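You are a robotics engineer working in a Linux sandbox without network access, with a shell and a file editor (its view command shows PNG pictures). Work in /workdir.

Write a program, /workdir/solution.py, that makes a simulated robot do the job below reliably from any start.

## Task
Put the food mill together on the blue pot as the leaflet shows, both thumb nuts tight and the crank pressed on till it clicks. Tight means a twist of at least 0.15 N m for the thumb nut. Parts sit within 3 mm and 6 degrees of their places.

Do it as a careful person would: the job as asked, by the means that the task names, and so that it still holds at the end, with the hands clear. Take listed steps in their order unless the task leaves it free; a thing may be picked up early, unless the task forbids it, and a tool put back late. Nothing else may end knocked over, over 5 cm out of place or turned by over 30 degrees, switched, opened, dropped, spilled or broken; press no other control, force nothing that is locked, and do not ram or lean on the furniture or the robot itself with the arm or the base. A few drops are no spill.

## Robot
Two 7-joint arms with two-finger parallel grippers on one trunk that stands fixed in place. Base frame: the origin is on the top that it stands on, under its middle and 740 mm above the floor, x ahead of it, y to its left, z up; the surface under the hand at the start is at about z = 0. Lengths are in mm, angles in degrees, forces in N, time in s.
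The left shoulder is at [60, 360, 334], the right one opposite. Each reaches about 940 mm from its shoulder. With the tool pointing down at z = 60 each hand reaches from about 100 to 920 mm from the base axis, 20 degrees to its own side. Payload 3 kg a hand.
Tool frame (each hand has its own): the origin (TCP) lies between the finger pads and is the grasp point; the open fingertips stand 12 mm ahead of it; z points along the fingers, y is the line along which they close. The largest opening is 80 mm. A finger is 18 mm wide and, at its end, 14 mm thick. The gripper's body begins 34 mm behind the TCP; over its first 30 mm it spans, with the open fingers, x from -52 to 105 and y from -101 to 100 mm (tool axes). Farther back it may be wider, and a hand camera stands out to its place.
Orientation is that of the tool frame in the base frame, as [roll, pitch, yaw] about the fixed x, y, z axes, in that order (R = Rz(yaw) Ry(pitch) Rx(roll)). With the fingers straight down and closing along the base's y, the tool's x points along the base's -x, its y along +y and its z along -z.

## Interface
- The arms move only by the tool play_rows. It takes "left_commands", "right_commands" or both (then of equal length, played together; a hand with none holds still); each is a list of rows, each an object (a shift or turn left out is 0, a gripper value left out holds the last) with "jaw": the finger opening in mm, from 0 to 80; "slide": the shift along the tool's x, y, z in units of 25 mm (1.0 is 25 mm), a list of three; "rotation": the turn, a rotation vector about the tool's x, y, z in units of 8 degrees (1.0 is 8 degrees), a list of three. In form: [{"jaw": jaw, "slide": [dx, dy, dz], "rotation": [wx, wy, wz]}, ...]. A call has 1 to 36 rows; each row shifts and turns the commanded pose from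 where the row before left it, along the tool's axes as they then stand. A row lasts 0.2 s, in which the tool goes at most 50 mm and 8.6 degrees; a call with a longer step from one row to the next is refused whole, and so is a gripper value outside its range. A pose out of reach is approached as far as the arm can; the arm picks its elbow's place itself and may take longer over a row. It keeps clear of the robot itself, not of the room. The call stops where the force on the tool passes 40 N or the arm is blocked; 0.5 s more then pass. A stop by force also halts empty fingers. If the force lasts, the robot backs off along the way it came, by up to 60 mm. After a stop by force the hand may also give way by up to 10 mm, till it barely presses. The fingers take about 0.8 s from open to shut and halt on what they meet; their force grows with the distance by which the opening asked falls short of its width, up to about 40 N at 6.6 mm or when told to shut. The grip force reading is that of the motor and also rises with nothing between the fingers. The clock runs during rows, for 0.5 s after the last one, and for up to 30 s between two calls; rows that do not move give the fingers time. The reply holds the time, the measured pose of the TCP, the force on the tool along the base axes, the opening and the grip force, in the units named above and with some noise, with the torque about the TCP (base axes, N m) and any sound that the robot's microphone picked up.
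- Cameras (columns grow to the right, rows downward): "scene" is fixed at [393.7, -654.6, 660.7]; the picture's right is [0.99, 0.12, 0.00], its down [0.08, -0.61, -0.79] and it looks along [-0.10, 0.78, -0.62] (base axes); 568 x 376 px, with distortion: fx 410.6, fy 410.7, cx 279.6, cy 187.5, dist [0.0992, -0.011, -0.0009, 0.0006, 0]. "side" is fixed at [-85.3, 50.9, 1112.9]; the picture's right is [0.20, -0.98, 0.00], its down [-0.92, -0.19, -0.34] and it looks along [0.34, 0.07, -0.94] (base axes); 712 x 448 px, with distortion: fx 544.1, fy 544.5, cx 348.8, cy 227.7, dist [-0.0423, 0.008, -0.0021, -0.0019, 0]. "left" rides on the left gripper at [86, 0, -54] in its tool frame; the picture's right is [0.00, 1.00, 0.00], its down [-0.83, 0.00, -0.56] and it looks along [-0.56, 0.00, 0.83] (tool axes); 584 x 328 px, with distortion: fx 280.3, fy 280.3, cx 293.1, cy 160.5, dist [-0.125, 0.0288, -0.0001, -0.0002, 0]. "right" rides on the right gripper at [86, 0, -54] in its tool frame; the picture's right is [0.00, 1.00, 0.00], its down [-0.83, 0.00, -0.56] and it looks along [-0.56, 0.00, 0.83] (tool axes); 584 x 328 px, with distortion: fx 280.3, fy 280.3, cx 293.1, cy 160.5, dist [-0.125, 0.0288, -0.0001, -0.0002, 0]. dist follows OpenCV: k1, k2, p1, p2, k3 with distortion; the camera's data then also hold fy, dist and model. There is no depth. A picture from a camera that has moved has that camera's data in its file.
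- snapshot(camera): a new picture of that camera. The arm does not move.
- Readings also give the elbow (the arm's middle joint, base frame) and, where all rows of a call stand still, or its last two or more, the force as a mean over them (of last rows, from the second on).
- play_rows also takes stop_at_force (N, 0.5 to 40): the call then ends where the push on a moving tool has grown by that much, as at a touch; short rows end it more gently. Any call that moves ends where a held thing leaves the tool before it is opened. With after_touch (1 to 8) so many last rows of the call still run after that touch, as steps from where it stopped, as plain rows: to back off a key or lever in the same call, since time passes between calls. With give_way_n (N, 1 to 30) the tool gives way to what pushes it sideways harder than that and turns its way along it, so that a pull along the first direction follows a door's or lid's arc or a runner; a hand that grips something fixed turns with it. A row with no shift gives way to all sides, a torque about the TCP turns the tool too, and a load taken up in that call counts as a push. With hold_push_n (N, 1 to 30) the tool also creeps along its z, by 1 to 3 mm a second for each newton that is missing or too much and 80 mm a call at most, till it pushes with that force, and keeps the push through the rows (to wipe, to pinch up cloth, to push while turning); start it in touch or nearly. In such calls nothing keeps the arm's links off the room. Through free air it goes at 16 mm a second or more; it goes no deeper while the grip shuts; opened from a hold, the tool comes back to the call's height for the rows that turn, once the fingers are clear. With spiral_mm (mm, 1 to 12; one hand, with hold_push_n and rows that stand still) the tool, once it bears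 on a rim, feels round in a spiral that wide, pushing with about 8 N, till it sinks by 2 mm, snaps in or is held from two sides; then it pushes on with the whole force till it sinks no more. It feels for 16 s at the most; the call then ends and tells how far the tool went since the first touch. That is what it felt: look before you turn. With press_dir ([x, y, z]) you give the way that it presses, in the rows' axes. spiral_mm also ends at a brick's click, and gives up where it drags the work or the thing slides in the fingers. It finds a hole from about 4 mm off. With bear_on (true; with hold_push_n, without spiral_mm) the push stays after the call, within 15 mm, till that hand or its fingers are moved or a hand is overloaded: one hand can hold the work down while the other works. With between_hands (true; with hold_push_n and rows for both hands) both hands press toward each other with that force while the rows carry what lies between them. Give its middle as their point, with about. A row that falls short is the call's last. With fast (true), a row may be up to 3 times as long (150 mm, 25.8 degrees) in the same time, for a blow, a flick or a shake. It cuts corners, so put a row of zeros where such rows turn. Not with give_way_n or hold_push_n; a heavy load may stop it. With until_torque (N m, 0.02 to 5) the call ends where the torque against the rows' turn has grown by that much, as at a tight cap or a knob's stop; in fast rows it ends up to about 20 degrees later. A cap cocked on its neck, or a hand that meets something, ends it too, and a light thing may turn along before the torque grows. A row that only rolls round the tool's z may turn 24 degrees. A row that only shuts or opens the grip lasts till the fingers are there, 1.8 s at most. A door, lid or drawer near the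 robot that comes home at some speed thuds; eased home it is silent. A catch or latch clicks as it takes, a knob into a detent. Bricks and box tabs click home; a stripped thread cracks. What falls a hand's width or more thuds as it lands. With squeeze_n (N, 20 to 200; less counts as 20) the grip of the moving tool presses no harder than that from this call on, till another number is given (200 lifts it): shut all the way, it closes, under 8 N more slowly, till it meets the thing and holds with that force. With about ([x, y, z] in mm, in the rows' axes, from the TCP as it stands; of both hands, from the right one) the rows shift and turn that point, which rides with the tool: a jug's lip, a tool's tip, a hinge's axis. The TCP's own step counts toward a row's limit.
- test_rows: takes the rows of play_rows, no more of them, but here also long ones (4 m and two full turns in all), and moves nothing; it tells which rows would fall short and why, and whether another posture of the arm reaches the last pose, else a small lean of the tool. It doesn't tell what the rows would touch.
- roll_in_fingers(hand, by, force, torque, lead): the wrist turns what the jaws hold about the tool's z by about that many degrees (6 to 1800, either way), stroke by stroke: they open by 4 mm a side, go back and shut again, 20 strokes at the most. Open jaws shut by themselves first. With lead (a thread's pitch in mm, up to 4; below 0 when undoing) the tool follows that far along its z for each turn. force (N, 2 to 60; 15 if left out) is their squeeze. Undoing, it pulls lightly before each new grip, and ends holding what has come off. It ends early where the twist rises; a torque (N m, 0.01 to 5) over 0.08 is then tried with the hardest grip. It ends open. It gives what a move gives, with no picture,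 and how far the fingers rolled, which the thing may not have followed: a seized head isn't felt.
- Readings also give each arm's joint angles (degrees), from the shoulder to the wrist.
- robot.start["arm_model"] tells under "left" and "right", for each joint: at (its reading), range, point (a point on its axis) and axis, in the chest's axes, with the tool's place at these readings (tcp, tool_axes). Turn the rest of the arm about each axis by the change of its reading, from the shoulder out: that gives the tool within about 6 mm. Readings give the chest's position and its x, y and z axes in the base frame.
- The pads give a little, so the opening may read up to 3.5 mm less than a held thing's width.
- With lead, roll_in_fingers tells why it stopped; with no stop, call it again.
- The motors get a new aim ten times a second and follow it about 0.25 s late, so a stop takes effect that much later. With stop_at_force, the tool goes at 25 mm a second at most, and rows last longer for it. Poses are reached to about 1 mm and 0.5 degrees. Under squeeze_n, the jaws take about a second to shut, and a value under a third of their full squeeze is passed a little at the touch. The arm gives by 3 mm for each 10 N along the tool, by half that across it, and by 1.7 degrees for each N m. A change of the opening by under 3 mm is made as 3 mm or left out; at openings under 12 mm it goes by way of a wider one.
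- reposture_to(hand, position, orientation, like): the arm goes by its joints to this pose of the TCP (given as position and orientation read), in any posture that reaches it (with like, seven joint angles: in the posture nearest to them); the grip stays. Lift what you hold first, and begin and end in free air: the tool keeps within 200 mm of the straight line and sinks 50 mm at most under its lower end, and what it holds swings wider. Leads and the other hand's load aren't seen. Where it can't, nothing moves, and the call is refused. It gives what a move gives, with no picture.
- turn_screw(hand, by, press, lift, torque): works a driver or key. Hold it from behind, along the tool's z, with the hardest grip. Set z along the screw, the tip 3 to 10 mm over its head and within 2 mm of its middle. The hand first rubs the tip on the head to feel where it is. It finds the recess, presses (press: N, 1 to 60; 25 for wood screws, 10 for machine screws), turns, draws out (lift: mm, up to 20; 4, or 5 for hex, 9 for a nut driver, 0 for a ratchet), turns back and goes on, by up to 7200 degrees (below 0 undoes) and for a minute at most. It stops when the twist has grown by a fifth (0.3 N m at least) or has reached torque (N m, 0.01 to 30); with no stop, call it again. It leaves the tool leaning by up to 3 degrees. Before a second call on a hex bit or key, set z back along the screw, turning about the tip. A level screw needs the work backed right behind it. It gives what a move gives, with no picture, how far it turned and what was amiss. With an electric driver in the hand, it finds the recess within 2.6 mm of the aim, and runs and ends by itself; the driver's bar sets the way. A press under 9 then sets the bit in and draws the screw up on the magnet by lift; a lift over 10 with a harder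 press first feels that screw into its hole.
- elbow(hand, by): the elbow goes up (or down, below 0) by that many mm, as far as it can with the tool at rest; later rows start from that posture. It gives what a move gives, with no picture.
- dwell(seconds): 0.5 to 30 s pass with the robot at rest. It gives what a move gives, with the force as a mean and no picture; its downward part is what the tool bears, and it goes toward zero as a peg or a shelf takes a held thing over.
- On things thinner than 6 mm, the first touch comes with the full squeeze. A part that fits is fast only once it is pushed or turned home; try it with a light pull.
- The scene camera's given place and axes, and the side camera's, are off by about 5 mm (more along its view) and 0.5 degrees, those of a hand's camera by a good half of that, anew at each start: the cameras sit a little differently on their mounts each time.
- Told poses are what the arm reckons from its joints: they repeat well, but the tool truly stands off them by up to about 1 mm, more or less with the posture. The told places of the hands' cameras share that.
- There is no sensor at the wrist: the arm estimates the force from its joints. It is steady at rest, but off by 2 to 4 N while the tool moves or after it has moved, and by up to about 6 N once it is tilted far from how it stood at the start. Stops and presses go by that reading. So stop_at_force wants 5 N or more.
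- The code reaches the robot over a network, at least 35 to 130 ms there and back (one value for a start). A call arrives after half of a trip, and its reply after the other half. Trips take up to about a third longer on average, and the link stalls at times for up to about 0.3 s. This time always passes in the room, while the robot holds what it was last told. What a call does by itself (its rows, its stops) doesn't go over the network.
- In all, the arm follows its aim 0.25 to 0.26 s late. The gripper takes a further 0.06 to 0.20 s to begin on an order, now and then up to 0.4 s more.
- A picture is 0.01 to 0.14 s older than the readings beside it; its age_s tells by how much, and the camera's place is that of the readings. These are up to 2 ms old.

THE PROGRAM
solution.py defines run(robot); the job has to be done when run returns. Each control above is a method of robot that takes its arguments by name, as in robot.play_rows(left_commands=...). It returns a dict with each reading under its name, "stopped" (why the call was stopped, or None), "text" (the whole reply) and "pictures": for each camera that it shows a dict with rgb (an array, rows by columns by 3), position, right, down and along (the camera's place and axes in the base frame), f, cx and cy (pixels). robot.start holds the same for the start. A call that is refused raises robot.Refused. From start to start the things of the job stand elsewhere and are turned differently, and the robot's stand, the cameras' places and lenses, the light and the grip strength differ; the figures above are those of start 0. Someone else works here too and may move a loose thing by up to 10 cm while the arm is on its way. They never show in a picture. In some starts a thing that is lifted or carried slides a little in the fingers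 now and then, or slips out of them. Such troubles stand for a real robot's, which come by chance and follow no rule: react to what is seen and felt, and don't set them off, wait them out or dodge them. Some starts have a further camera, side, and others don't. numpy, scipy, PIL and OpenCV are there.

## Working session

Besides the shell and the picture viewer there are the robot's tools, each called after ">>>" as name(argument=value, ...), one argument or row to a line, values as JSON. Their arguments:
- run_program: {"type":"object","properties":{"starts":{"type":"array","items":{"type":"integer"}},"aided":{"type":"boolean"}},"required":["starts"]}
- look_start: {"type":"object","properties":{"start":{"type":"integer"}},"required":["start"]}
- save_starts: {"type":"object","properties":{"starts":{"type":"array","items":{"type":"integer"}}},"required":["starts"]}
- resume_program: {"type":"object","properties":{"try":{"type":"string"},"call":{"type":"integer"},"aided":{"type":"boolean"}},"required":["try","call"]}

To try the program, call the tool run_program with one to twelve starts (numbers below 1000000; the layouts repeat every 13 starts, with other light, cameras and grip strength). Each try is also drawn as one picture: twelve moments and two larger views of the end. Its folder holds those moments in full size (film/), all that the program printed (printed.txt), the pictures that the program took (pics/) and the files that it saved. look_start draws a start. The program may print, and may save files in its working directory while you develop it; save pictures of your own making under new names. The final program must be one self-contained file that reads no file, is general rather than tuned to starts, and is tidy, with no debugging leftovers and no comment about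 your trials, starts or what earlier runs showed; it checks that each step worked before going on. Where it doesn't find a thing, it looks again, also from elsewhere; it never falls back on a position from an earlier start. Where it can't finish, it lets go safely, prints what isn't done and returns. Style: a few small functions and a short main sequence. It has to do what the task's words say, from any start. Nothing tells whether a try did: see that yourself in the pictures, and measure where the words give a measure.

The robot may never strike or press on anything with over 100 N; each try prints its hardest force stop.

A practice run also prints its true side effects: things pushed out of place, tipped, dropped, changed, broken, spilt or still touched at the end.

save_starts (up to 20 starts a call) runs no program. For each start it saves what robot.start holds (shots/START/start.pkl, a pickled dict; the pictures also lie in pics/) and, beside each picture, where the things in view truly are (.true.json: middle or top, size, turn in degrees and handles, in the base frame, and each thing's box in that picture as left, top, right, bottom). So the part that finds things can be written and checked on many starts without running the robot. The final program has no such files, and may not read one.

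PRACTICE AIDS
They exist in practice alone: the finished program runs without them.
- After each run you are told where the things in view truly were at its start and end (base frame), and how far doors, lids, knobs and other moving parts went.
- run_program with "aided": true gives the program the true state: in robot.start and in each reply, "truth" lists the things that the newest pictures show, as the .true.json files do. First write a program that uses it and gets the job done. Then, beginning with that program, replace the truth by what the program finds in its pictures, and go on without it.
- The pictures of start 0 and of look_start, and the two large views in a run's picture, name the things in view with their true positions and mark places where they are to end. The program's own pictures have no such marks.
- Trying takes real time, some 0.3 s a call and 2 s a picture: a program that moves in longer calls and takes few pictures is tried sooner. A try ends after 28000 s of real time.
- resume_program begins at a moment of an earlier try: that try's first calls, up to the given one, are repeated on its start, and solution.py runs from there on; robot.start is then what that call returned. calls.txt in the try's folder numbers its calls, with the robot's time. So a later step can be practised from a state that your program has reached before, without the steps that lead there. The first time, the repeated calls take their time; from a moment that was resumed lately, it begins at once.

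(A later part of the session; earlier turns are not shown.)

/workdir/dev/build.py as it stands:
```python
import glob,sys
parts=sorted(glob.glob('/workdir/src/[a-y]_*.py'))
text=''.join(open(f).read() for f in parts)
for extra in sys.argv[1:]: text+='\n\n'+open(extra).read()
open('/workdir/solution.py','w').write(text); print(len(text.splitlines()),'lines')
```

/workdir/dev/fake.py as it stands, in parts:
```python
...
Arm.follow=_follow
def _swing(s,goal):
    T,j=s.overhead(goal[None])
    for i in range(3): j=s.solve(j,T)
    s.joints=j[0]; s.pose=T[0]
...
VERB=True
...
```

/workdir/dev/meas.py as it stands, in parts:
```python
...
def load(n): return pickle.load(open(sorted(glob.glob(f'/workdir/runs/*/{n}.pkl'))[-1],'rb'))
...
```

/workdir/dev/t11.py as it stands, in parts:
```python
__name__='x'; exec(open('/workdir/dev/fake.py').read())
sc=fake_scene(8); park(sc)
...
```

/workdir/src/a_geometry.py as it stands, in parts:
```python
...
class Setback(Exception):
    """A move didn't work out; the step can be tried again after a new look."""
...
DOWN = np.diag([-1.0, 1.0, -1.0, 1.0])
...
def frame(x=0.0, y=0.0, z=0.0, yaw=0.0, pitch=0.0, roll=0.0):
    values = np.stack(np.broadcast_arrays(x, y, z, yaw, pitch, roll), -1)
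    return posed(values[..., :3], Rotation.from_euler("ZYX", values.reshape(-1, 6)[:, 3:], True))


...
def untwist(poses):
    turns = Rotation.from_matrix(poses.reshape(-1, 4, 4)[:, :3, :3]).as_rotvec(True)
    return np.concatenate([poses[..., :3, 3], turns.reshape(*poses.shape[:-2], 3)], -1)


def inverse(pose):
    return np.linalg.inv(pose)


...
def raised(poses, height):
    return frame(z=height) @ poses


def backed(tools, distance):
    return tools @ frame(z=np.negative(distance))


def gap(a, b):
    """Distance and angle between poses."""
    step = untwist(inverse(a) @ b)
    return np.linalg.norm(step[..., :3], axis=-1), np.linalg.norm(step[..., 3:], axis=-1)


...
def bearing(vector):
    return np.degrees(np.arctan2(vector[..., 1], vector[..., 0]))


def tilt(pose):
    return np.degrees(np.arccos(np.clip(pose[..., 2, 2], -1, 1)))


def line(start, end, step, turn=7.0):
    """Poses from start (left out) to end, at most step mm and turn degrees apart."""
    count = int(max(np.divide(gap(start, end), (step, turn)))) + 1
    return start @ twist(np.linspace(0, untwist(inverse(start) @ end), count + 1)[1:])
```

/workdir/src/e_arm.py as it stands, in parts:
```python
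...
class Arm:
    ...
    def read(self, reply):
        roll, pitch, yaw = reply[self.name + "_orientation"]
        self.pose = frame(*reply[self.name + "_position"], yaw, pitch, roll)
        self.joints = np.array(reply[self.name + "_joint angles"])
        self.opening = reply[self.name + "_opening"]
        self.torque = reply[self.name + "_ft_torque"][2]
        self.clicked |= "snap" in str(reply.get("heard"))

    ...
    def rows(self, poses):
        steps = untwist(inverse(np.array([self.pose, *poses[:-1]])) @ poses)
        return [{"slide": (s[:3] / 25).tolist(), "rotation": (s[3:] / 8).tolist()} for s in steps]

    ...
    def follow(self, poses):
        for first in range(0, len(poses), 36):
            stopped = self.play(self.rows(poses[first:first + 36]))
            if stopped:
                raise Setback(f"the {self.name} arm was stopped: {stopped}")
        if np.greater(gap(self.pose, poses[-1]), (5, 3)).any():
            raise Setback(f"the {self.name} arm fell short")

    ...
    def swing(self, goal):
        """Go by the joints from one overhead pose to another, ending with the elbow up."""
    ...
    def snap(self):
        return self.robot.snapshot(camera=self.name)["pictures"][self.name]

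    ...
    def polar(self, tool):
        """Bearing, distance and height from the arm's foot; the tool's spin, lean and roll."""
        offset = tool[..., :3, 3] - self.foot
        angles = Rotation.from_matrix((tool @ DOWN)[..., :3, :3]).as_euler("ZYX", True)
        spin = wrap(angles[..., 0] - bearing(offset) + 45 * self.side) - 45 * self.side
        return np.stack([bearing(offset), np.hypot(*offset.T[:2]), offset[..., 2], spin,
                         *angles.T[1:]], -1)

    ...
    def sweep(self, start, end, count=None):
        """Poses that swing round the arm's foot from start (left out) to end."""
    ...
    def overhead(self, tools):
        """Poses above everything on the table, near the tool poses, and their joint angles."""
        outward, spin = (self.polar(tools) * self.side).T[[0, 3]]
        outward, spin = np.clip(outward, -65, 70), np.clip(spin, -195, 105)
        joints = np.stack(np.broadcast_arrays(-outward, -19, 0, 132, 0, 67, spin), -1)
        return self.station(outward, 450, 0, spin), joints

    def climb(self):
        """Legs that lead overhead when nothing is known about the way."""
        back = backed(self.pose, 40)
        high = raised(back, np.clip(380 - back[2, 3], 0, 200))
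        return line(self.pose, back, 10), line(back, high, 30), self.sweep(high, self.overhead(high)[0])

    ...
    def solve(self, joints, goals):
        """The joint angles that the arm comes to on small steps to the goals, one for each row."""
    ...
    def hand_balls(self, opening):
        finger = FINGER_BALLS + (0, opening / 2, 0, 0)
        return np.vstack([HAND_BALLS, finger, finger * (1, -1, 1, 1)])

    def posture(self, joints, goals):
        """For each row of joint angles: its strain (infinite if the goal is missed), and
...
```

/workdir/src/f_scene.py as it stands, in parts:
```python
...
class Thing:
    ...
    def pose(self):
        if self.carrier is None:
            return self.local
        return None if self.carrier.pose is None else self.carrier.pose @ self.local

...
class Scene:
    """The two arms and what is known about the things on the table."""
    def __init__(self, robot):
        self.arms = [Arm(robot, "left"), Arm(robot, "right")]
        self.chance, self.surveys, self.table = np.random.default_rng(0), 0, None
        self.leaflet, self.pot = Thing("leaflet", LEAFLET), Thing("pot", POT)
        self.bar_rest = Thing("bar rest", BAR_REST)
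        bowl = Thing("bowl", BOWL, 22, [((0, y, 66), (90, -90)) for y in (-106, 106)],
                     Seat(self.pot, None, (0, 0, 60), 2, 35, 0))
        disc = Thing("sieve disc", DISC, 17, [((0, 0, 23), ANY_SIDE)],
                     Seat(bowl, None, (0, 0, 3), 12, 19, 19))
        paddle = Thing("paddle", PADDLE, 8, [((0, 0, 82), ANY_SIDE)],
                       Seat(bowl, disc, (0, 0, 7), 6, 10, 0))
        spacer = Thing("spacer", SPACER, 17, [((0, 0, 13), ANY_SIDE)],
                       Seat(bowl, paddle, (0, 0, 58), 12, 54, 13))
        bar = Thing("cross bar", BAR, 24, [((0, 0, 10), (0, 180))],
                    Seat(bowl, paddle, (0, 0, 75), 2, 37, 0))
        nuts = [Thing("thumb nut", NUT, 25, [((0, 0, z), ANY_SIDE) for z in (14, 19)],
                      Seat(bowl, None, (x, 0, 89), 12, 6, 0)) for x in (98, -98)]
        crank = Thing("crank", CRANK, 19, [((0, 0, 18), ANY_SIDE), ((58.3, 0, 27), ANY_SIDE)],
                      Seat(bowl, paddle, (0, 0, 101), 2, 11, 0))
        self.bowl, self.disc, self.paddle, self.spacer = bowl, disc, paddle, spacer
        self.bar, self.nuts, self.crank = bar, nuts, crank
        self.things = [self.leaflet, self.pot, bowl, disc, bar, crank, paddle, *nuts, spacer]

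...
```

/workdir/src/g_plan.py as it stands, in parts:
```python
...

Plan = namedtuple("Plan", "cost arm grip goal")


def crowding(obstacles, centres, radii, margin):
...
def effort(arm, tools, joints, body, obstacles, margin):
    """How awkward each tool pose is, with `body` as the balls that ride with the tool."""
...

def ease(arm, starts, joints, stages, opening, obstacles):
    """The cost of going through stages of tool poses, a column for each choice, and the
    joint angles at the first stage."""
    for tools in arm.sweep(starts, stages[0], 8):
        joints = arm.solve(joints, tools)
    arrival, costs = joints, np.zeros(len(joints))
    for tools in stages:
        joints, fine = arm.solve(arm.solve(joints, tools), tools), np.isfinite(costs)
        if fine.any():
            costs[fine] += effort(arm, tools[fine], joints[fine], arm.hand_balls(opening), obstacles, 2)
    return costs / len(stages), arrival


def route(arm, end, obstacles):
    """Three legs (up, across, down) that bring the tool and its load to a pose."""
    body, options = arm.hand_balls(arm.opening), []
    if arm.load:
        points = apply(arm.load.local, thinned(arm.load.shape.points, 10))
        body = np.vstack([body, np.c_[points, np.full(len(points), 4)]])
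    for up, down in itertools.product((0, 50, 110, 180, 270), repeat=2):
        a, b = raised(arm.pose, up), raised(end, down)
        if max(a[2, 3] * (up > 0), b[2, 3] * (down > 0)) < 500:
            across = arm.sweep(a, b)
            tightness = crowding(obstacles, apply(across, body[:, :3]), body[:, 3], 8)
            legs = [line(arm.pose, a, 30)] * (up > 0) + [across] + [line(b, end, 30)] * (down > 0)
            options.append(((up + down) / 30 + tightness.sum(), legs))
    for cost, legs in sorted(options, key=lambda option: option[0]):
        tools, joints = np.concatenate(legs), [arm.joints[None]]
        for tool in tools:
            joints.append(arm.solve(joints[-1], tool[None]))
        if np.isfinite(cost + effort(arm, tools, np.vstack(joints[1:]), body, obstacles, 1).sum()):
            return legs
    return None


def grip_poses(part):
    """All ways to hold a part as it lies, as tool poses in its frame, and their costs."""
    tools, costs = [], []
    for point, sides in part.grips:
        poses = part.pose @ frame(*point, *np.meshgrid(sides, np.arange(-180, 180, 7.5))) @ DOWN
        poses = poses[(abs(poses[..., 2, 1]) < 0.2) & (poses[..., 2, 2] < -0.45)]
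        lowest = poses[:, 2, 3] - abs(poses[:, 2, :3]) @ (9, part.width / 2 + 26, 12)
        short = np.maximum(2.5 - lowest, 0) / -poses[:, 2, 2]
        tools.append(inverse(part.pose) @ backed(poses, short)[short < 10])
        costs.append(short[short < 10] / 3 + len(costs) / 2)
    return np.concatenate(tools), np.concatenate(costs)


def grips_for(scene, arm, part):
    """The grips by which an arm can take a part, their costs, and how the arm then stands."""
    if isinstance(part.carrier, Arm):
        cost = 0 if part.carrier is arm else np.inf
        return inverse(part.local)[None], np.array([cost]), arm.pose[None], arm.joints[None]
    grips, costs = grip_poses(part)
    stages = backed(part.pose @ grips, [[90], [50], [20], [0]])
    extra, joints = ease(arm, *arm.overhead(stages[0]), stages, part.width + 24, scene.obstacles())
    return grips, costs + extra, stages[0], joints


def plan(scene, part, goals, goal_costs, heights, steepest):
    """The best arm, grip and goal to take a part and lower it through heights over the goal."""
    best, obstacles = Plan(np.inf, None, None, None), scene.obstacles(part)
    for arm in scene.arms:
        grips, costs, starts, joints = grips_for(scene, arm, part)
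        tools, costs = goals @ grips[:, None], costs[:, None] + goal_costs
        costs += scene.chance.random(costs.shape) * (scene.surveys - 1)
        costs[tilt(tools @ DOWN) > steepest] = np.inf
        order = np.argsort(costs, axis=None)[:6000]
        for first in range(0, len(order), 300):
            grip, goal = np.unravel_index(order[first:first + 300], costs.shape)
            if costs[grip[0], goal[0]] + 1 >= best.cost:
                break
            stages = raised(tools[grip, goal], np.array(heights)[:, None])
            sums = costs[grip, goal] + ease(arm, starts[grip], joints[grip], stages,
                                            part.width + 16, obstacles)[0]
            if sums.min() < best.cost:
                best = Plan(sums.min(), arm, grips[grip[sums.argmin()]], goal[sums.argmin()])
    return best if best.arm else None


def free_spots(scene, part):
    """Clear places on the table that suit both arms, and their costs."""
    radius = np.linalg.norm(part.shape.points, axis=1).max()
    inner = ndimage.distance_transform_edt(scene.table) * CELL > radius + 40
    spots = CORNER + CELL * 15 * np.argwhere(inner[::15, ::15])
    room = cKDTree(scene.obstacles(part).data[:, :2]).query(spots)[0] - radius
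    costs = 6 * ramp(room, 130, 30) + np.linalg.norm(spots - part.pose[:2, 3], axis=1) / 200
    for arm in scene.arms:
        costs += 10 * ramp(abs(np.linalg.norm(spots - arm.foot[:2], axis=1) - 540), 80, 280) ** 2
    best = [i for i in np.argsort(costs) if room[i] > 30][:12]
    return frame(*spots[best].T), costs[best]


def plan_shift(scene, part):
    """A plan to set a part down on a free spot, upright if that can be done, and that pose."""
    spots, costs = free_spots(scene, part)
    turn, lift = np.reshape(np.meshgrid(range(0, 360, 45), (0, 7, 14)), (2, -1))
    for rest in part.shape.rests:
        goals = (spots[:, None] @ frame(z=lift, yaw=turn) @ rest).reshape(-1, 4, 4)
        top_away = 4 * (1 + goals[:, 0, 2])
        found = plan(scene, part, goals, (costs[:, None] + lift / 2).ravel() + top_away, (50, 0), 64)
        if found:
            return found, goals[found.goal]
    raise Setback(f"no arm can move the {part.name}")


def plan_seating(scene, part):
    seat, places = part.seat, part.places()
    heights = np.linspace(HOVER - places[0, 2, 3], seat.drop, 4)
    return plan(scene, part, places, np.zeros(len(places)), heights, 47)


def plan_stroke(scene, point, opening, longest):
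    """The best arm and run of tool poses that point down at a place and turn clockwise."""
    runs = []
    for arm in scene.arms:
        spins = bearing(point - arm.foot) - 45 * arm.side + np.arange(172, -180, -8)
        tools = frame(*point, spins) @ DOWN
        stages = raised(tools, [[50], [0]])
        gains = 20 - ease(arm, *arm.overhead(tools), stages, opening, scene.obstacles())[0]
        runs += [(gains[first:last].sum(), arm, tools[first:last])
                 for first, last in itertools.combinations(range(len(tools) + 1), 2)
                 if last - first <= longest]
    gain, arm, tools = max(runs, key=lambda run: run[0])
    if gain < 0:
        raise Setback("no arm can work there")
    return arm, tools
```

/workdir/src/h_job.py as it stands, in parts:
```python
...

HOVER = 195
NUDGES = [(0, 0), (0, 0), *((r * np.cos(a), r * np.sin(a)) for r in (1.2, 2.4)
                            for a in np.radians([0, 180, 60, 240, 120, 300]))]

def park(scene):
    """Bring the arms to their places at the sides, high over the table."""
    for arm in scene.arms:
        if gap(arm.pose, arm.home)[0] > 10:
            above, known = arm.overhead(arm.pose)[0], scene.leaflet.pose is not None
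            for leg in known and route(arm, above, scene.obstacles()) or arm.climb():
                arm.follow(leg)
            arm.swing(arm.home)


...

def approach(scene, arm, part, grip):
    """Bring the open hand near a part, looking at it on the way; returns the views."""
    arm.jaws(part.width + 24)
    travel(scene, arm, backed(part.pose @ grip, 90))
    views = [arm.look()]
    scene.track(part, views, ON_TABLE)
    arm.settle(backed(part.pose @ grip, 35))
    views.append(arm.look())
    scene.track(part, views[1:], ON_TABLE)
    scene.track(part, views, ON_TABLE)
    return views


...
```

```bash
cd /workdir && python - <<'EOF'
def sub(f,a,b,n=1):
    s=open(f).read(); assert a in s,(f,a); open(f,'w').write(s.replace(a,b,n))
def between(f,a,b,new):
    s=open(f).read(); i=s.index(a); j=s.index(b,i); open(f,'w').write(s[:i]+new+s[j:])
f='src/g_plan.py'
between(f,'def ease(','def route(','''def ease(arm, stages, opening, obstacles):
    """The cost of coming from overhead through stages of tool poses, a column for each choice."""
    starts, joints = arm.overhead(stages[0])
    for tools in arm.sweep(starts, stages[0], 8):
        joints = arm.solve(joints, tools)
    costs, body = np.zeros(len(joints)), arm.hand_balls(opening)
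    for tools in stages:
        joints, fine = arm.solve(arm.solve(joints, tools), tools), np.isfinite(costs)
        if fine.any():
            costs[fine] += effort(arm, tools[fine], joints[fine], body, obstacles, 2)
    return costs / len(stages)


''')
between(f,'def grips_for(','def free_spots(','''def grips_for(scene, arm, part):
    """The grips by which an arm can take a part, and their costs."""
    if isinstance(part.carrier, Arm):
        return inverse(part.local)[None], np.array([0 if part.carrier is arm else np.inf])
    grips, costs = grip_poses(part)
    stages = backed(part.pose @ grips, [[90], [50], [20], [0]])
    return grips, costs + ease(arm, stages, part.width + 24, scene.obstacles())


def plan(scene, part, goals, goal_costs, heights, steepest):
    """The best arm, grip and goal to take a part and lower it through heights over the goal."""
    best, obstacles = Plan(np.inf, None, None, None), scene.obstacles(part)
    for arm in scene.arms:
        grips, costs = grips_for(scene, arm, part)
        tools, costs = goals @ grips[:, None], costs[:, None] + goal_costs
        costs += scene.chance.random(costs.shape) * (scene.surveys - 1)
        costs[tilt(tools @ DOWN) > steepest] = np.inf
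        order = np.argsort(costs, axis=None)[:4500]
        for first in range(0, len(order), 300):
            grip, goal = np.unravel_index(order[first:first + 300], costs.shape)
            if costs[grip[0], goal[0]] + 1 >= best.cost:
                break
            stages = raised(tools[grip, goal], np.array(heights)[:, None])
            sums = costs[grip, goal] + ease(arm, stages, part.width + 16, obstacles)
            if sums.min() < best.cost:
                best = Plan(sums.min(), arm, grips[grip[sums.argmin()]], goal[sums.argmin()])
    return best if best.arm else None


''')
sub(f,'''        stages = raised(tools, [[50], [0]])
        gains = 20 - ease(arm, *arm.overhead(tools), stages, opening, scene.obstacles())[0]
''','''        gains = 20 - ease(arm, raised(tools, [[50], [0]]), opening, scene.obstacles())
''')
sub(f,'''        top_away = 4 * (1 + goals[:, 0, 2])
        found = plan(scene, part, goals, (costs[:, None] + lift / 2).ravel() + top_away, (50, 0), 64)
''','''        facing_robot = 4 * (1 - goals[:, 0, 2])
        goal_costs = (costs[:, None] + lift / 2).ravel() + facing_robot
        found = plan(scene, part, goals, goal_costs, (50, 0), 64)
''')
sub(f,'(0, 7, 14)','(0, 3, 8, 14)')
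sub(f,'def route(arm, end, obstacles):','def route(arm, end, obstacles, most_strain=10):')
between(f,'''        if np.isfinite(cost + effort''','    return None','''        joints = np.vstack(joints[1:])
        cost += effort(arm, tools, joints, body, obstacles, 1).sum()
        if np.isfinite(cost) and arm.posture(joints, tools)[0].max() < most_strain:
            return legs
''')
f='src/h_job.py'
between(f,'def park(','def approach(','''def rise(scene, arm):
    """Bring an arm up over everything on the table."""
    above, known = arm.overhead(arm.pose)[0], scene.leaflet.pose is not None
    if gap(arm.pose, above)[0] > 10:
        for leg in known and route(arm, above, scene.obstacles(arm.load)) or arm.climb():
            arm.follow(leg)


def park(scene):
    for arm in scene.arms:
        if gap(arm.pose, arm.home)[0] > 10:
            rise(scene, arm)
            arm.swing(arm.home)


def travel(scene, arm, goal):
    """Go to a pose: with a load by a low way if there is an easy one, else from overhead."""
    obstacles = scene.obstacles(arm.load)
    legs = arm.load and route(arm, goal, obstacles, 0.3)
    if not legs:
        rise(scene, arm)
        arm.swing(arm.overhead(goal)[0])
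        legs = route(arm, goal, obstacles)
    if not legs:
        raise Setback(f"there is no free way for the {arm.name} hand")
    for leg in legs:
        arm.follow(leg)


''')
sub('src/f_scene.py','[((0, 0, 10), (0, 180))]','[((0, 0, 12), (0, 180))]')
sub('dev/fake.py','''def _swing(s,goal):
''','''def _swing(s,goal):
    if s.load and VERB: print('    (overhead carry)',s.load.name)
''')
EOF
export OMP_NUM_THREADS=1 OPENBLAS_NUM_THREADS=1; (python dev/fake.py 0 1 2 3 4 5 6 > v/a.txt 2>&1 &  python dev/fake.py 7 8 9 10 11 12 > v/b.txt 2>&1; wait); cat v/a.txt v/b.txt | cut -c1-150 | grep -v 'crank seat.*None' | grep -v 'seat.* [67]\.[0-9] '
```

```text
layout 0
    sieve disc seat 4.5s None
    sieve disc shift 2.1s 16.0 left (r495 z23 s57 l15) -> (r457 z23 s31 l15)
    crank shift 0.5s 21.8 left (r394 z19 s-163 l-31) -> (r566 z32 s-76 l60)
layout 1
    crank shift 0.8s 26.4 left (r618 z19 s-205 l-31) -> (r464 z32 s29 l60)
layout 2
    thumb nut shift 7.4s 16.2 left (r417 z19 s-106 l15) -> (r672 z19 s15 l15)
    crank shift 0.3s None
    crank shift 0.5s 17.1 left (r628 z17 s16 l6) -> (r637 z17 s-160 l6)
    crank shift 0.5s 28.3 left (r633 z19 s-164 l-31) -> (r673 z31 s108 l60)
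layout 3
    crank shift 0.3s 24.5 right (r728 z19 s-50 l-31) -> (r755 z32 s116 l60)
    (overhead carry) crank
layout 4
    crank shift 0.6s None
    crank shift 1.9s 16.2 right (r557 z16 s-8 l1) -> (r554 z16 s-65 l1)
    crank shift 1.0s None
    crank shift 0.8s 14.2 right (r610 z16 s-66 l1) -> (r610 z16 s-66 l1)
    crank shift 1.1s None
    crank shift 0.8s 14.2 right (r610 z16 s-66 l1) -> (r610 z16 s-66 l1)
    crank shift 1.1s None
    crank shift 0.8s 14.2 right (r610 z16 s-66 l1) -> (r610 z16 s-66 l1)
    SETBACK no arm can bring the crank to its seat
layout 5
    crank shift 0.7s None
    crank shift 0.9s 12.1 left (r562 z16 s-117 l1) -> (r498 z16 s12 l1)
    crank shift 1.1s 24.2 left (r502 z19 s-167 l-31) -> (r543 z31 s66 l60)
layout 6
    crank shift 0.9s 27.9 left (r502 z19 s-188 l-31) -> (r467 z32 s101 l60)
layout 7
    spacer seat 13.3s 11.0 right (r256 z17 s1 l30) -> (r575 z135 s-68 l30)
    spacer shift 3.7s 9.7 left (r716 z14 s-48 l0) -> (r440 z14 s-34 l0)
    thumb nut seat 7.2s 9.8 right (r209 z19 s1 l45) -> (r667 z168 s-132 l45)
    thumb nut shift 3.0s 9.2 left (r541 z14 s-6 l0) -> (r456 z15 s-74 l0)
    stroke right 112 (r667 z158 s129 l0)
    crank shift 0.2s None
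    crank shift 0.6s 14.0 left (r409 z18 s124 l16) -> (r519 z18 s63 l16)
    crank shift 1.4s 23.1 left (r474 z19 s-121 l-31) -> (r539 z31 s25 l60)
layout 8
    thumb nut shift 13.5s 12.0 left (r687 z19 s44 l7) -> (r610 z19 s31 l8)
    spacer seat 2.7s 11.7 left (r798 z16 s97 l15) -> (r631 z134 s-109 l15)
    spacer shift 2.1s 15.9 left (r798 z16 s97 l15) -> (r441 z16 s-70 l15)
    (overhead carry) spacer
    cross bar seat 0.4s 8.3 right (r365 z26 s90 l22) -> (r339 z147 s-30 l22)
    thumb nut seat 7.3s 8.9 right (r497 z19 s-75 l30) -> (r258 z168 s-1 l30)
    crank shift 0.7s None
    crank shift 0.8s 10.2 right (r380 z16 s117 l1) -> (r652 z16 s-50 l1)
    crank shift 1.0s 17.6 left (r461 z19 s-158 l-31) -> (r515 z31 s75 l60)
layout 9
    crank shift 0.2s None
    crank shift 0.9s 17.2 left (r361 z17 s-56 l6) -> (r488 z17 s-168 l6)
    crank shift 1.2s 26.9 left (r493 z19 s-174 l-31) -> (r524 z31 s60 l60)
layout 10
    sieve disc seat 9.0s None
    sieve disc shift 4.3s 13.9 right (r291 z23 s2 l30) -> (r472 z23 s-129 l30)
    cross bar seat 0.3s 9.5 right (r424 z26 s-78 l30) -> (r270 z147 s-15 l30)
    cross bar shift 0.7s 12.3 right (r424 z26 s102 l0) -> (r522 z15 s122 l0)
    crank shift 0.2s None
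    crank shift 0.6s 15.6 right (r292 z17 s111 l-6) -> (r531 z17 s-56 l-6)
    (overhead carry) crank
    crank shift 1.8s 18.4 left (r382 z19 s-143 l-31) -> (r444 z31 s50 l60)
layout 11
    thumb nut seat 6.5s 10.6 left (r575 z19 s106 l45) -> (r217 z168 s-1 l45)
    thumb nut shift 2.2s 11.6 left (r575 z15 s-64 l0) -> (r431 z15 s-172 l0)
    crank shift 0.6s 26.4 left (r620 z19 s-19 l-31) -> (r464 z32 s29 l60)
layout 12
    spacer seat 3.7s 8.0 right (r718 z16 s152 l-7) -> (r584 z134 s-9 l-7)
    crank shift 0.2s None
    crank shift 1.2s 12.3 left (r486 z19 s-90 l1) -> (r505 z20 s53 l1)
    crank shift 2.8s 21.7 left (r508 z19 s-127 l-31) -> (r593 z31 s61 l60)
```

```bash
cd /workdir && python - <<'EOF'
def sub(f,a,b,n=1):
    s=open(f).read(); assert a in s,(f,a); open(f,'w').write(s.replace(a,b,n))
def between(f,a,b,new):
    s=open(f).read(); i=s.index(a); j=s.index(b,i); open(f,'w').write(s[:i]+new+s[j:])
f='src/g_plan.py'
sub(f,'def grip_poses(part):\n    """All ways to hold a part as it lies,','def grip_poses(part, pose):\n    """All ways to hold a part that lies so,')
sub(f,'poses = part.pose @ frame(*point','poses = pose @ frame(*point')
sub(f,'tools.append(inverse(part.pose) @','tools.append(inverse(pose) @')
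sub(f,'grip_poses(part)\n','grip_poses(part, part.pose)\n')
sub(f,'if room[i] > 30][:12]','if room[i] > 30][:20]')
between(f,'def plan_shift(','def plan_seating(','''def righting_costs(scene, part, poses):
    """For each pose of a lying part, the cost of taking it up so that it can be stood upright."""
    grips = grip_poses(part, poses[0])[0]
    grips = grips[(tilt(grips @ DOWN) < STEEPEST) & (grips[:, 2, 0] > 0)]
    if not len(grips):
        return np.full(len(poses), np.inf)
    stages = backed((poses[:, None] @ grips).reshape(-1, 4, 4), [[90], [0]])
    costs = [ease(arm, stages, part.width + 24, scene.obstacles(part)) for arm in scene.arms]
    return np.reshape(costs, (2, len(poses), -1)).min((0, 2))


def plan_shift(scene, part):
    """A plan to set a part down on a free spot, upright if that can be done, and that pose."""
    spots, spot_costs = free_spots(scene, part)
    turns, lifts = frame(yaw=np.arange(0, 360, 45)), np.array([[0], [3], [8], [14]])
    for rest in part.shape.rests:
        poses = (spots[:, None] @ turns @ rest).reshape(-1, 4, 4)
        costs = np.repeat(spot_costs, len(turns)) + lifts / 2
        if tilt(rest) > 1:
            costs += np.minimum(righting_costs(scene, part, poses), 40)
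        goals = raised(poses, lifts).reshape(-1, 4, 4)
        found = plan(scene, part, goals, costs.ravel(), (50, 0), STEEPEST)
        if found:
            return found, goals[found.goal]
    raise Setback(f"no arm can move the {part.name}")


''')
sub(f,'''"cost arm grip goal")
''','''"cost arm grip goal")
HOVER, STEEPEST = 195, 64
''')
sub('src/h_job.py','HOVER = 195\n','')
EOF
cat > dev/z_debug.py <<'EOF'
# ---- development only
import pickle, time
LOG=[]; TRUTH={}
np.set_printoptions(precision=1,suppress=True,linewidth=200)
SHAPES={id(v):k for k,v in list(globals().items()) if isinstance(v,Shape)}
class Spy:
    def __init__(s,robot): s.r=robot; s.start=robot.start; s.Refused=robot.Refused; s.n=0; s.t=0; s.truth=[]; s.last=robot.start
    def __getattr__(s,k):
        def call(**a):
            s.n+=1; r=getattr(s.r,k)(**a); s.t=r.get('t',s.t); s.last=r
            if r.get('truth'): s.truth=r['truth']
            if r.get('stopped') and 'until_torque' not in a: say('  stop:',k,str(r['stopped'])[:90])
            if r.get('heard'): say('  heard',r['heard'])
            return r
        return call
def say(*a): print(f'[{SPY.n} {SPY.t:.0f}s]',*a)
def desc(arm,T): p=arm.polar(T); return f'(r{p[1]:.0f} z{p[2]:.0f} s{p[3]:.0f} l{p[4]:.0f})'
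_View=View
class View(_View):
    def __init__(s,picture,pose,in_front=()):
        _View.__init__(s,picture,pose,in_front); s.k=len(PICS)
        PICS.append(dict(pic={k:(cv2.imencode('.png',v)[1] if k=='rgb' and v.dtype==np.uint8 else v) for k,v in picture.items()},pose=pose,front=[(SHAPES[id(a)],b) for a,b in in_front],call=SPY.n,truth=SPY.truth))
PICS=[]
_fit=fit; QUIET=[0]
def fit(shape,pose,views,others,spread,pivot=None):
    p,sc=_fit(shape,pose,views,others,spread,pivot)
    if not QUIET[0]:
        LOG.append(dict(shape=SHAPES[id(shape)],prior=pose,pose=p,score=sc,views=[v.k for v in views],others=[(SHAPES[id(a)],b) for a,b in others],spread=spread,pivot=pivot,call=SPY.n))
        d=untwist(p@inverse(pose))[3:]
        say(f'    fit#{len(LOG)-1} {SHAPES[id(shape)]}{"*" if pivot is not None else ""} {sc:.2f} d',(p-pose)[:3,3],d,'at',p[:3,3],f'tilt {tilt(p):.1f}')
    return p,sc
_search=search
def search(shape,*a):
    QUIET[0]=1; p=_search(shape,*a); QUIET[0]=0
    say('  search',SHAPES[id(shape)],None if p is None else f'{p[:3,3]} yaw {bearing(p[:3,0]):.0f} tilt {tilt(p):.0f}'); return p
_plan=plan
def plan(scene,part,goals,*a):
    p=_plan(scene,part,goals,*a)
    say('plan',part.name,'seat' if len(goals)<20 else 'shift',None if p is None else f'{p.cost:.1f} {p.arm.name} {desc(p.arm,part.pose@p.grip)} -> {desc(p.arm,goals[p.goal]@p.grip)}'); return p
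_feel=Arm.feel
def feel(s,goal,step=2,force=6):
    r=_feel(s,goal,step,force); say('  feel',r,'left',(goal-s.pose)[:3,3],'F',SPY.last[s.name+'_contact_force']); return r
Arm.feel=feel
_jaws=Arm.jaws
def jaws(s,o):
    _jaws(s,o)
    if o==0: say('  shut',s.opening)
Arm.jaws=jaws
_is_tight=is_tight
def is_tight(arm):
    t=arm.torque; n=SPY.n; r=_is_tight(arm)
    if SPY.n>n: say('  tight?',t,arm.torque,SPY.n-n,r)
    return r
_attempt=attempt
def attempt(scene,step,*a):
    say('STEP',step.__name__,*[x.name for x in a]); return _attempt(scene,step,*a)
_run=run
def run(robot):
    global SPY
    SPY=Spy(robot); t0=time.time()
    try: _run(SPY)
    finally:
        say('END real',round(time.time()-t0),'cpu',round(time.process_time()))
        pickle.dump(dict(fits=LOG,pics=PICS),open('log.pkl','wb'))
EOF
export OMP_NUM_THREADS=1 OPENBLAS_NUM_THREADS=1; (python dev/fake.py 4 5 > v/a.txt 2>&1 &  python dev/fake.py 7 2 > v/b.txt 2>&1; wait); cat v/a.txt v/b.txt | cut -c1-150 | grep -v 'crank seat.*None' | grep -v 'seat.* [67]\.[0-9] '; python dev/build.py dev/z_debug.py
```

```text
layout 4
    crank shift 0.6s None
    crank shift 1.6s 20.3 right (r557 z16 s-8 l1) -> (r563 z16 s-21 l1)
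    crank shift 1.3s 23.4 right (r598 z19 s156 l-31) -> (r597 z31 s111 l60)
layout 5
    crank shift 0.8s None
    crank shift 1.1s 16.2 left (r562 z16 s-117 l1) -> (r498 z16 s12 l1)
    crank shift 1.0s 20.2 left (r502 z19 s-167 l-31) -> (r540 z31 s106 l60)
layout 7
    spacer seat 12.6s 11.0 right (r256 z17 s1 l30) -> (r575 z135 s-68 l30)
    spacer shift 3.7s 5.7 left (r716 z14 s-48 l0) -> (r440 z14 s-34 l0)
    thumb nut seat 7.0s 9.8 right (r209 z19 s1 l45) -> (r667 z168 s-132 l45)
    thumb nut shift 3.0s 5.2 left (r541 z14 s-6 l0) -> (r456 z15 s-74 l0)
    stroke right 112 (r667 z158 s129 l0)
    crank shift 0.2s None
    crank shift 0.5s 18.2 left (r409 z18 s124 l16) -> (r467 z18 s60 l16)
    crank shift 1.7s 19.0 left (r424 z19 s-125 l-31) -> (r511 z31 s64 l60)
layout 2
    thumb nut shift 7.7s 12.2 left (r417 z19 s-106 l15) -> (r672 z19 s15 l15)
    crank shift 0.3s None
    crank shift 0.6s 21.1 left (r628 z17 s16 l6) -> (r615 z17 s-71 l6)
    crank shift 0.7s 23.6 left (r555 z19 s-69 l-31) -> (r673 z31 s108 l60)
1323 lines
```

>>> run_program(
  starts=[1],
  aided=true,
)

```text
start 1: the program ran to its end; ended at 1572 s after 770 calls; force stops 0; side effects: none; picture: runs/023_start1/film.png
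truly, at the start (base frame, mm): enamel pot middle [405.0, 168.0, 45.0], turned -77.0 degrees; mill bowl middle [305.0, 513.0, 48.0], turned 21.0 degrees; sieve disc middle [158.0, -7.0, 10.0], turned -74.0 degrees; mill paddle middle [244.0, -284.0, 52.0], turned 62.0 degrees; spacer sleeve middle [299.0, -46.0, 8.0], turned -23.0 degrees; cross bar middle [416.0, -89.0, 18.0], turned -79.0 degrees; thumb nut middle [202.0, 157.0, 8.0], turned -1.0 degrees; thumb nut middle [494.0, -4.0, 8.0], turned 20.0 degrees; mill crank middle [304.0, -183.0, 10.0], turned 0.0 degrees; leaflet middle [689.0, 239.0, 133.0], turned -83.0 degrees; bar rest middle [416.0, -89.0, 7.0], turned -79.0 degrees
truly, at the end (base frame, mm): enamel pot middle [405.0, 168.0, 45.0], turned -77.0 degrees; mill bowl middle [345.0, 417.0, 48.0], turned -7.0 degrees; sieve disc middle [158.0, -7.0, 10.0], turned -74.0 degrees; mill paddle middle [244.0, -284.0, 52.0], turned 62.0 degrees; spacer sleeve middle [299.0, -46.0, 8.0], turned -23.0 degrees; cross bar middle [416.0, -89.0, 18.0], turned -79.0 degrees; thumb nut middle [202.0, 157.0, 8.0], turned -1.0 degrees; thumb nut middle [494.0, -4.0, 8.0], turned 20.0 degrees; mill crank middle [304.0, -183.0, 10.0], turned 0.0 degrees
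t 0
[595 1217s]   search DISC [157.9  -6.7  -0.2] yaw -0 tilt 0
[595 1217s]   search BAR [415.8 -89.3  13. ] yaw 101 tilt 0
[595 1217s]   search CRANK [ 274.  -165.     8.7] yaw -0 tilt 91
[595 1217s]   search PADDLE [ 241.7 -284.8   -0.3] yaw 61 tilt 0
[595 1217s]   search NUT None
[595 1217s]   search NUT None
[595 1217s]   search SPACER [298.9 -47.1   0.6] yaw 0 tilt 0
[629 1290s]   search LEAFLET [688.  237.8   1.2] yaw -83 tilt 0
[629 1290s]   search POT [405.2 168.2   0.6] yaw 103 tilt 1
[629 1290s]   search BOWL [344.6 416.5   0.6] yaw 174 tilt 0
[629 1290s]   search DISC [157.8  -6.6   0.1] yaw -0 tilt 0
[629 1290s]   search BAR [415.7 -89.   14.3] yaw 100 tilt 0
[629 1290s]   search CRANK [ 273.9 -164.9    8.6] yaw -0 tilt 91
[629 1290s]   search PADDLE [ 241.8 -285.2   -0.5] yaw 62 tilt 0
[629 1290s]   search NUT None
[629 1290s]   search NUT None
[629 1290s]   search SPACER [299.2 -47.    0.8] yaw 0 tilt 0
[629 1290s] plan bowl seat 3.7 right (r725 z67 s16 l0) -> (r710 z127 s142 l0)
Setback: the right arm fell short
[674 1387s]   search LEAFLET [688.2 238.2   1.7] yaw -83 tilt 0
[674 1387s]   search POT [405.3 168.8   0.4] yaw 103 tilt 0
[674 1387s]   search BOWL [344.9 416.8   1.4] yaw 173 tilt 0
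[674 1387s]   search DISC [157.3  -6.4  -0.4] yaw 0 tilt 0
[674 1387s]   search BAR [415.9 -88.9  14.5] yaw 101 tilt 0
[674 1387s]   search CRANK [ 273.4 -165.     8.5] yaw 1 tilt 91
[674 1387s]   search PADDLE [ 241.  -285.7   -0.5] yaw 64 tilt 0
[674 1387s]   search NUT None
[674 1387s]   search NUT None
[674 1387s]   search SPACER [298.6 -46.5   0. ] yaw 0 tilt 0
Setback: the right arm fell short
[741 1504s]   search LEAFLET [688.2 238.2   2. ] yaw -83 tilt 0
[741 1504s]   search POT [405.1 168.1   0.8] yaw 102 tilt 0
[741 1504s]   search BOWL [344.9 416.9  -0.1] yaw 173 tilt 0
[741 1504s]   search DISC [157.7  -6.4  -0. ] yaw -0 tilt 0
[741 1504s]   search BAR [416.4 -89.   14.7] yaw 101 tilt 0
[741 1504s]   search CRANK [ 274.4 -164.4    9.1] yaw -0 tilt 91
[741 1504s]   search PADDLE [ 241.3 -284.4   -1.1] yaw 61 tilt 0
[741 1504s]   search NUT None
[741 1504s]   search NUT None
[741 1504s]   search SPACER [299.  -46.7   0.3] yaw 0 tilt 0
Setback: the right arm fell short
[767 1564s] STEP park
Not done: put on the bowl, put on the sieve disc, put on the paddle, put on the spacer, put on the cross bar, put on a thumb nut, tighten it, put on a thumb nut, tighten it, centre the bowl, put on the crank, press it home
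[770 1572s] END real 1369 cpu 636
```

```bash
cd /workdir && grep -v search runs/023_start1/printed.txt | cut -c1-200 | head -60; grep NUT runs/023_start1/printed.txt | head -8; ls runs/023_start1; head -50 runs/023_start1/calls.txt | cut -c1-150
```

```text
[0 0s] STEP make_room
[30 40s]     fit#0 OPEN_JAWS* 0.70 d [-3.8  1.   2.8] [-0.2  0.   0.2] at [-3.8  1.   2.8] tilt 0.2
[47 61s]     fit#1 OPEN_JAWS* 0.68 d [ 1.1 -2.7 -0.8] [-0.2  0.1  0.3] at [ 1.1 -2.7 -0.8] tilt 0.2
[81 132s] STEP mount bowl
[81 132s] plan bowl seat 6.4 right (r823 z65 s41 l-15) -> (r559 z127 s-52 l-15)
[86 172s]     fit#2 BOWL 0.64 d [0.6 1.6 1. ] [ 0.3 -0.  -0.3] at [305.6 513.4   0.2] tilt 0.2
[90 176s]     fit#3 BOWL 0.59 d [ 0.1 -0.1  0.2] [-0.1 -0.1 -0.2] at [305.7 513.3   0.4] tilt 0.1
[90 176s]     fit#4 BOWL 0.62 d [ 0.2 -0.3  0. ] [-0.  -0.   0.1] at [305.8 513.    0.5] tilt 0.1
[91 180s]   feel False left [-0.5 -0.2  0.2] F [0.4, 0.0, -0.6]
[92 181s]   shut 22.1
[93 183s]   stop: play_rows stopped in row 5 (right hand): the held thing left the tool; the commanded pose is now the
Setback: the bowl slipped out of the fingers
[202 389s] plan bowl seat 6.2 right (r820 z67 s42 l-15) -> (r560 z127 s-52 l-15)
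[207 430s]     fit#5 BOWL 0.63 d [0.1 0.8 0.1] [ 0.1  0.3 -0.4] at [306.8 508.4   0.9] tilt 0.1
[211 434s]     fit#6 BOWL 0.59 d [-0.4 -0.2 -0.6] [0.  0.  0.1] at [306.4 508.2   0.3] tilt 0.1
[211 434s]     fit#7 BOWL 0.60 d [ 0.   0.7 -0. ] [ 0.1  0.  -0.1] at [306.4 508.9   0.2] tilt 0.2
[212 437s]   feel False left [ 1.2 -0.2 -0.7] F [0.8, -0.4, 0.4]
[213 439s]   shut 22.1
[215 444s]   stop: play_rows stopped in row 6 (right hand): the held thing left the tool; the commanded pose is now the
[215 444s]   heard thud
Setback: the bowl slipped out of the fingers
[324 643s] plan bowl seat 3.8 right (r725 z67 s16 l0) -> (r560 z127 s-52 l0)
Setback: the right arm fell short
[403 807s] plan bowl seat 4.6 right (r725 z67 s16 l0) -> (r560 z127 s-52 l0)
Setback: the right arm fell short
[516 1048s] plan bowl seat 5.1 right (r725 z66 s15 l-7) -> (r560 z127 s-52 l-7)
Setback: the right arm fell short
[629 1290s] plan bowl seat 3.7 right (r725 z67 s16 l0) -> (r710 z127 s142 l0)
Setback: the right arm fell short
Setback: the right arm fell short
Setback: the right arm fell short
[767 1564s] STEP park
Not done: put on the bowl, put on the sieve disc, put on the paddle, put on the spacer, put on the cross bar, put on a thumb nut, tighten it, put on a thumb nut, tighten it, centre the bowl, put on th
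[770 1572s] END real 1369 cpu 636
[47 61s]   search NUT None
[47 61s]   search NUT None
[81 132s]   search NUT [502.4  -8.6  12.8] yaw 157 tilt 90
[81 132s]   search NUT [202.1 157.2  -0.2] yaw -0 tilt 0
[134 242s]   search NUT None
[134 242s]   search NUT None
[168 315s]   search NUT None
[168 315s]   search NUT None
calls.txt
film
film.png
log.pkl
pics
printed.txt
solution.py
1 1.0 s play_rows
2 2.0 s play_rows
3 3.6 s play_rows
4 4.8 s play_rows
5 5.8 s play_rows
6 8.4 s reposture_to
7 10.0 s play_rows
8 10.8 s play_rows
9 11.6 s play_rows
10 13.5 s reposture_to
11 16.1 s reposture_to
12 17.1 s play_rows
13 18.9 s play_rows
14 20.9 s play_rows
15 21.0 s snapshot
16 23.1 s play_rows
17 23.2 s snapshot
18 25.3 s play_rows
19 25.4 s snapshot
20 27.4 s play_rows
21 27.5 s snapshot
22 29.5 s play_rows
23 29.6 s snapshot
24 32.0 s play_rows
25 32.1 s snapshot
26 34.5 s play_rows
27 34.6 s snapshot
28 37.8 s play_rows
29 37.9 s snapshot
30 39.9 s play_rows
31 42.3 s play_rows
32 42.4 s snapshot
33 44.4 s play_rows
34 44.5 s snapshot
35 46.5 s play_rows
36 46.6 s snapshot
37 48.7 s play_rows
38 48.8 s snapshot
39 50.9 s play_rows
40 51.0 s snapshot
41 53.4 s play_rows
42 53.5 s snapshot
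43 55.9 s play_rows
44 56.0 s snapshot
45 58.5 s play_rows
46 58.6 s snapshot
47 60.6 s play_rows
48 90.0 s play_rows
49 90.1 s snapshot
50 92.1 s play_rows
```

View /workdir/runs/023_start1/film.png

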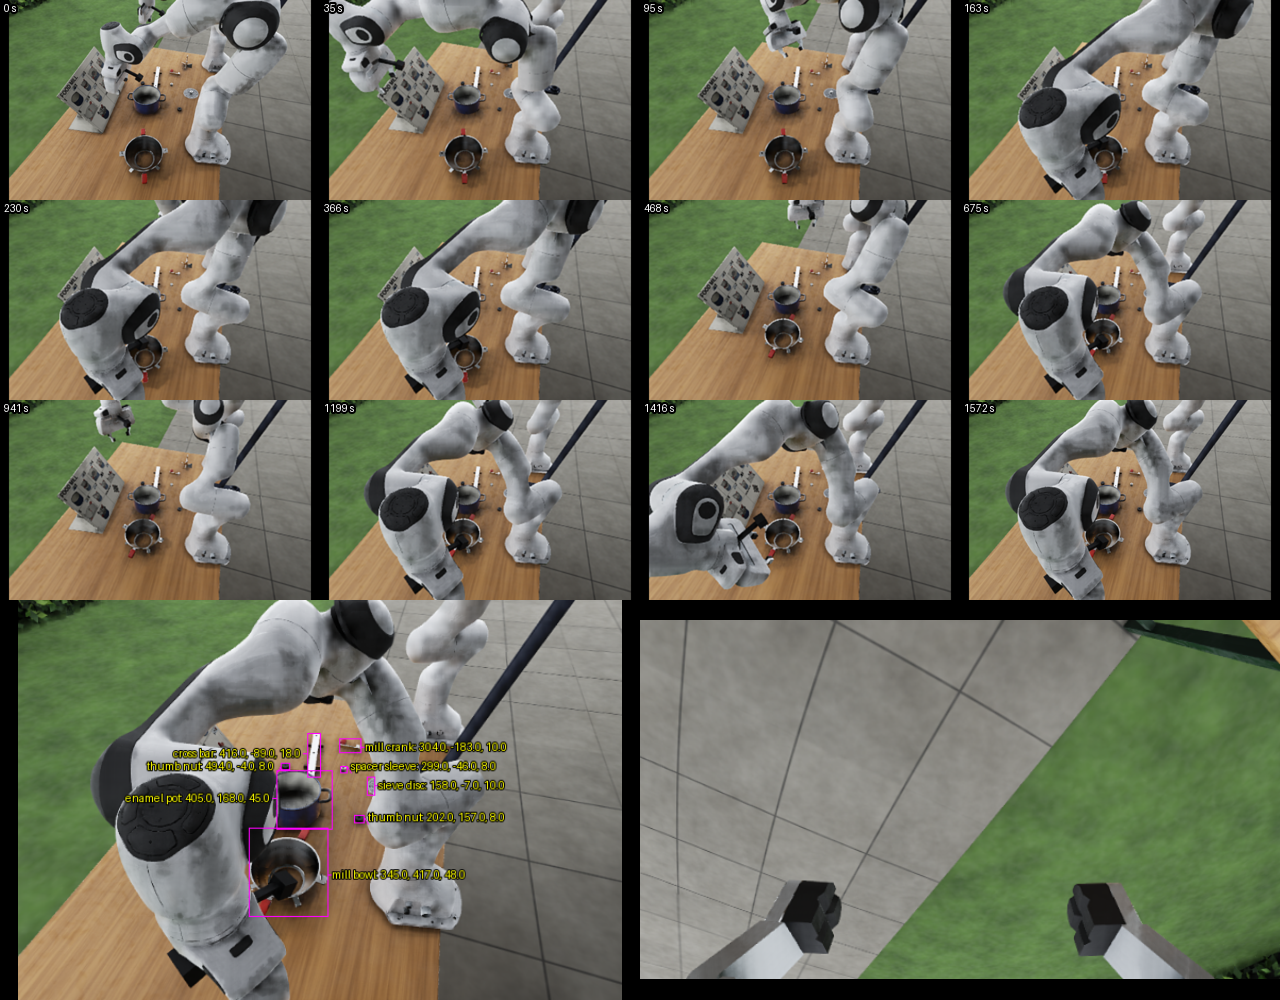

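```bash
cd /workdir && sed -n '88,100p;210,222p;322,336p' runs/023_start1/calls.txt | tr '\n' ';'; cat > dev/x1.py <<'EOF'
def run(robot):
    global SPY
    SPY=Spy(robot); sc=Scene(SPY); arm=sc.arms[1]
    def show():
        r=SPY.snapshot(camera='side') if 0 else SPY.last
        t=[x for x in SPY.truth if x['name']=='mill bowl']
        say(arm.pose[:3,3],arm.opening,r['right_grip_force'],r['right_contact_force'],r['right_ft_torque'],[(x['centre'],x['tilt'],x['foot_top_z']) for x in t])
    for i in range(10):
        r=SPY.play_rows(right_commands=arm.rows(line(arm.pose,backed(arm.pose,9),3))); arm.read(r); arm.snap(); show()
    print(r['text'])
EOF
python dev/build.py dev/z_debug.py dev/x1.py
```

```text
88 174.9 s play_rows;89 175.7 s play_rows;90 175.8 s snapshot;91 179.6 s play_rows;92 181.0 s play_rows;93 182.6 s play_rows;94 183.6 s play_rows;95 184.8 s play_rows;96 189.2 s play_rows;97 191.7 s reposture_to;98 194.4 s reposture_to;99 195.4 s play_rows;100 197.0 s play_rows;210 433.5 s play_rows;211 433.6 s snapshot;212 437.2 s play_rows;213 438.6 s play_rows;214 440.3 s play_rows;215 443.7 s play_rows;216 444.7 s play_rows;217 445.9 s play_rows;218 448.7 s play_rows;219 451.6 s reposture_to;220 454.1 s reposture_to;221 455.1 s play_rows;222 456.9 s play_rows;322 640.7 s play_rows;323 640.8 s snapshot;324 643.4 s play_rows;325 674.8 s play_rows;326 677.5 s reposture_to;327 680.2 s reposture_to;328 682.0 s play_rows;329 683.0 s play_rows;330 684.2 s play_rows;331 685.6 s play_rows;332 688.3 s reposture_to;333 690.8 s reposture_to;334 691.8 s play_rows;335 693.0 s play_rows;336 695.2 s play_rows;1335 lines
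```

>>> resume_program(
  try="023_start1",
  call=92,
  aided=true,
)

```text
start 1: the program crashed; ended at 182 s after 2 calls; force stops 0; side effects: mill bowl is still touched; picture: runs/024_start1/film.png
truly, at the start (base frame, mm): enamel pot middle [405.0, 168.0, 45.0], turned -77.0 degrees; mill bowl middle [305.0, 513.0, 48.0], turned 21.0 degrees; sieve disc middle [158.0, -7.0, 10.0], turned -74.0 degrees; mill paddle middle [244.0, -284.0, 52.0], turned 62.0 degrees; spacer sleeve middle [299.0, -46.0, 8.0], turned -23.0 degrees; cross bar middle [416.0, -89.0, 18.0], turned -79.0 degrees; thumb nut middle [202.0, 157.0, 8.0], turned -1.0 degrees; thumb nut middle [494.0, -4.0, 8.0], turned 20.0 degrees; mill crank middle [304.0, -183.0, 10.0], turned 0.0 degrees; leaflet middle [689.0, 239.0, 133.0], turned -83.0 degrees; bar rest middle [416.0, -89.0, 7.0], turned -79.0 degrees
truly, at the end (base frame, mm): enamel pot middle [405.0, 168.0, 45.0], turned -77.0 degrees; mill bowl middle [306.0, 509.0, 48.0], turned 21.0 degrees; sieve disc middle [158.0, -7.0, 10.0], turned -74.0 degrees; mill paddle middle [244.0, -284.0, 52.0], turned 62.0 degrees; spacer sleeve middle [299.0, -46.0, 8.0], turned -23.0 degrees; cross bar middle [416.0, -89.0, 18.0], turned -79.0 degrees; thumb nut middle [202.0, 157.0, 8.0], turned -1.0 degrees; thumb nut middle [494.0, -4.0, 8.0], turned 20.0 degrees; mill crank middle [304.0, -183.0, 10.0], turned 0.0 degrees; leaflet middle [689.0, 239.0, 133.0], turned -83.0 degrees
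Traceback (most recent call last):
  File "solution.py", line 1334, in run
    r=SPY.play_rows(right_commands=arm.rows(line(arm.pose,backed(arm.pose,9),3))); arm.read(r); arm.snap(); show()
                                                                                                            ~~~~^^
  File "solution.py", line 1332, in show
    say(arm.pose[:3,3],arm.opening,r['right_grip_force'],r['right_contact_force'],r['right_ft_torque'],[(x['centre'],x['tilt'],x['foot_top_z']) for x in t])
                                   ~^^^^^^^^^^^^^^^^^^^^
KeyError: 'right_grip_force'
```

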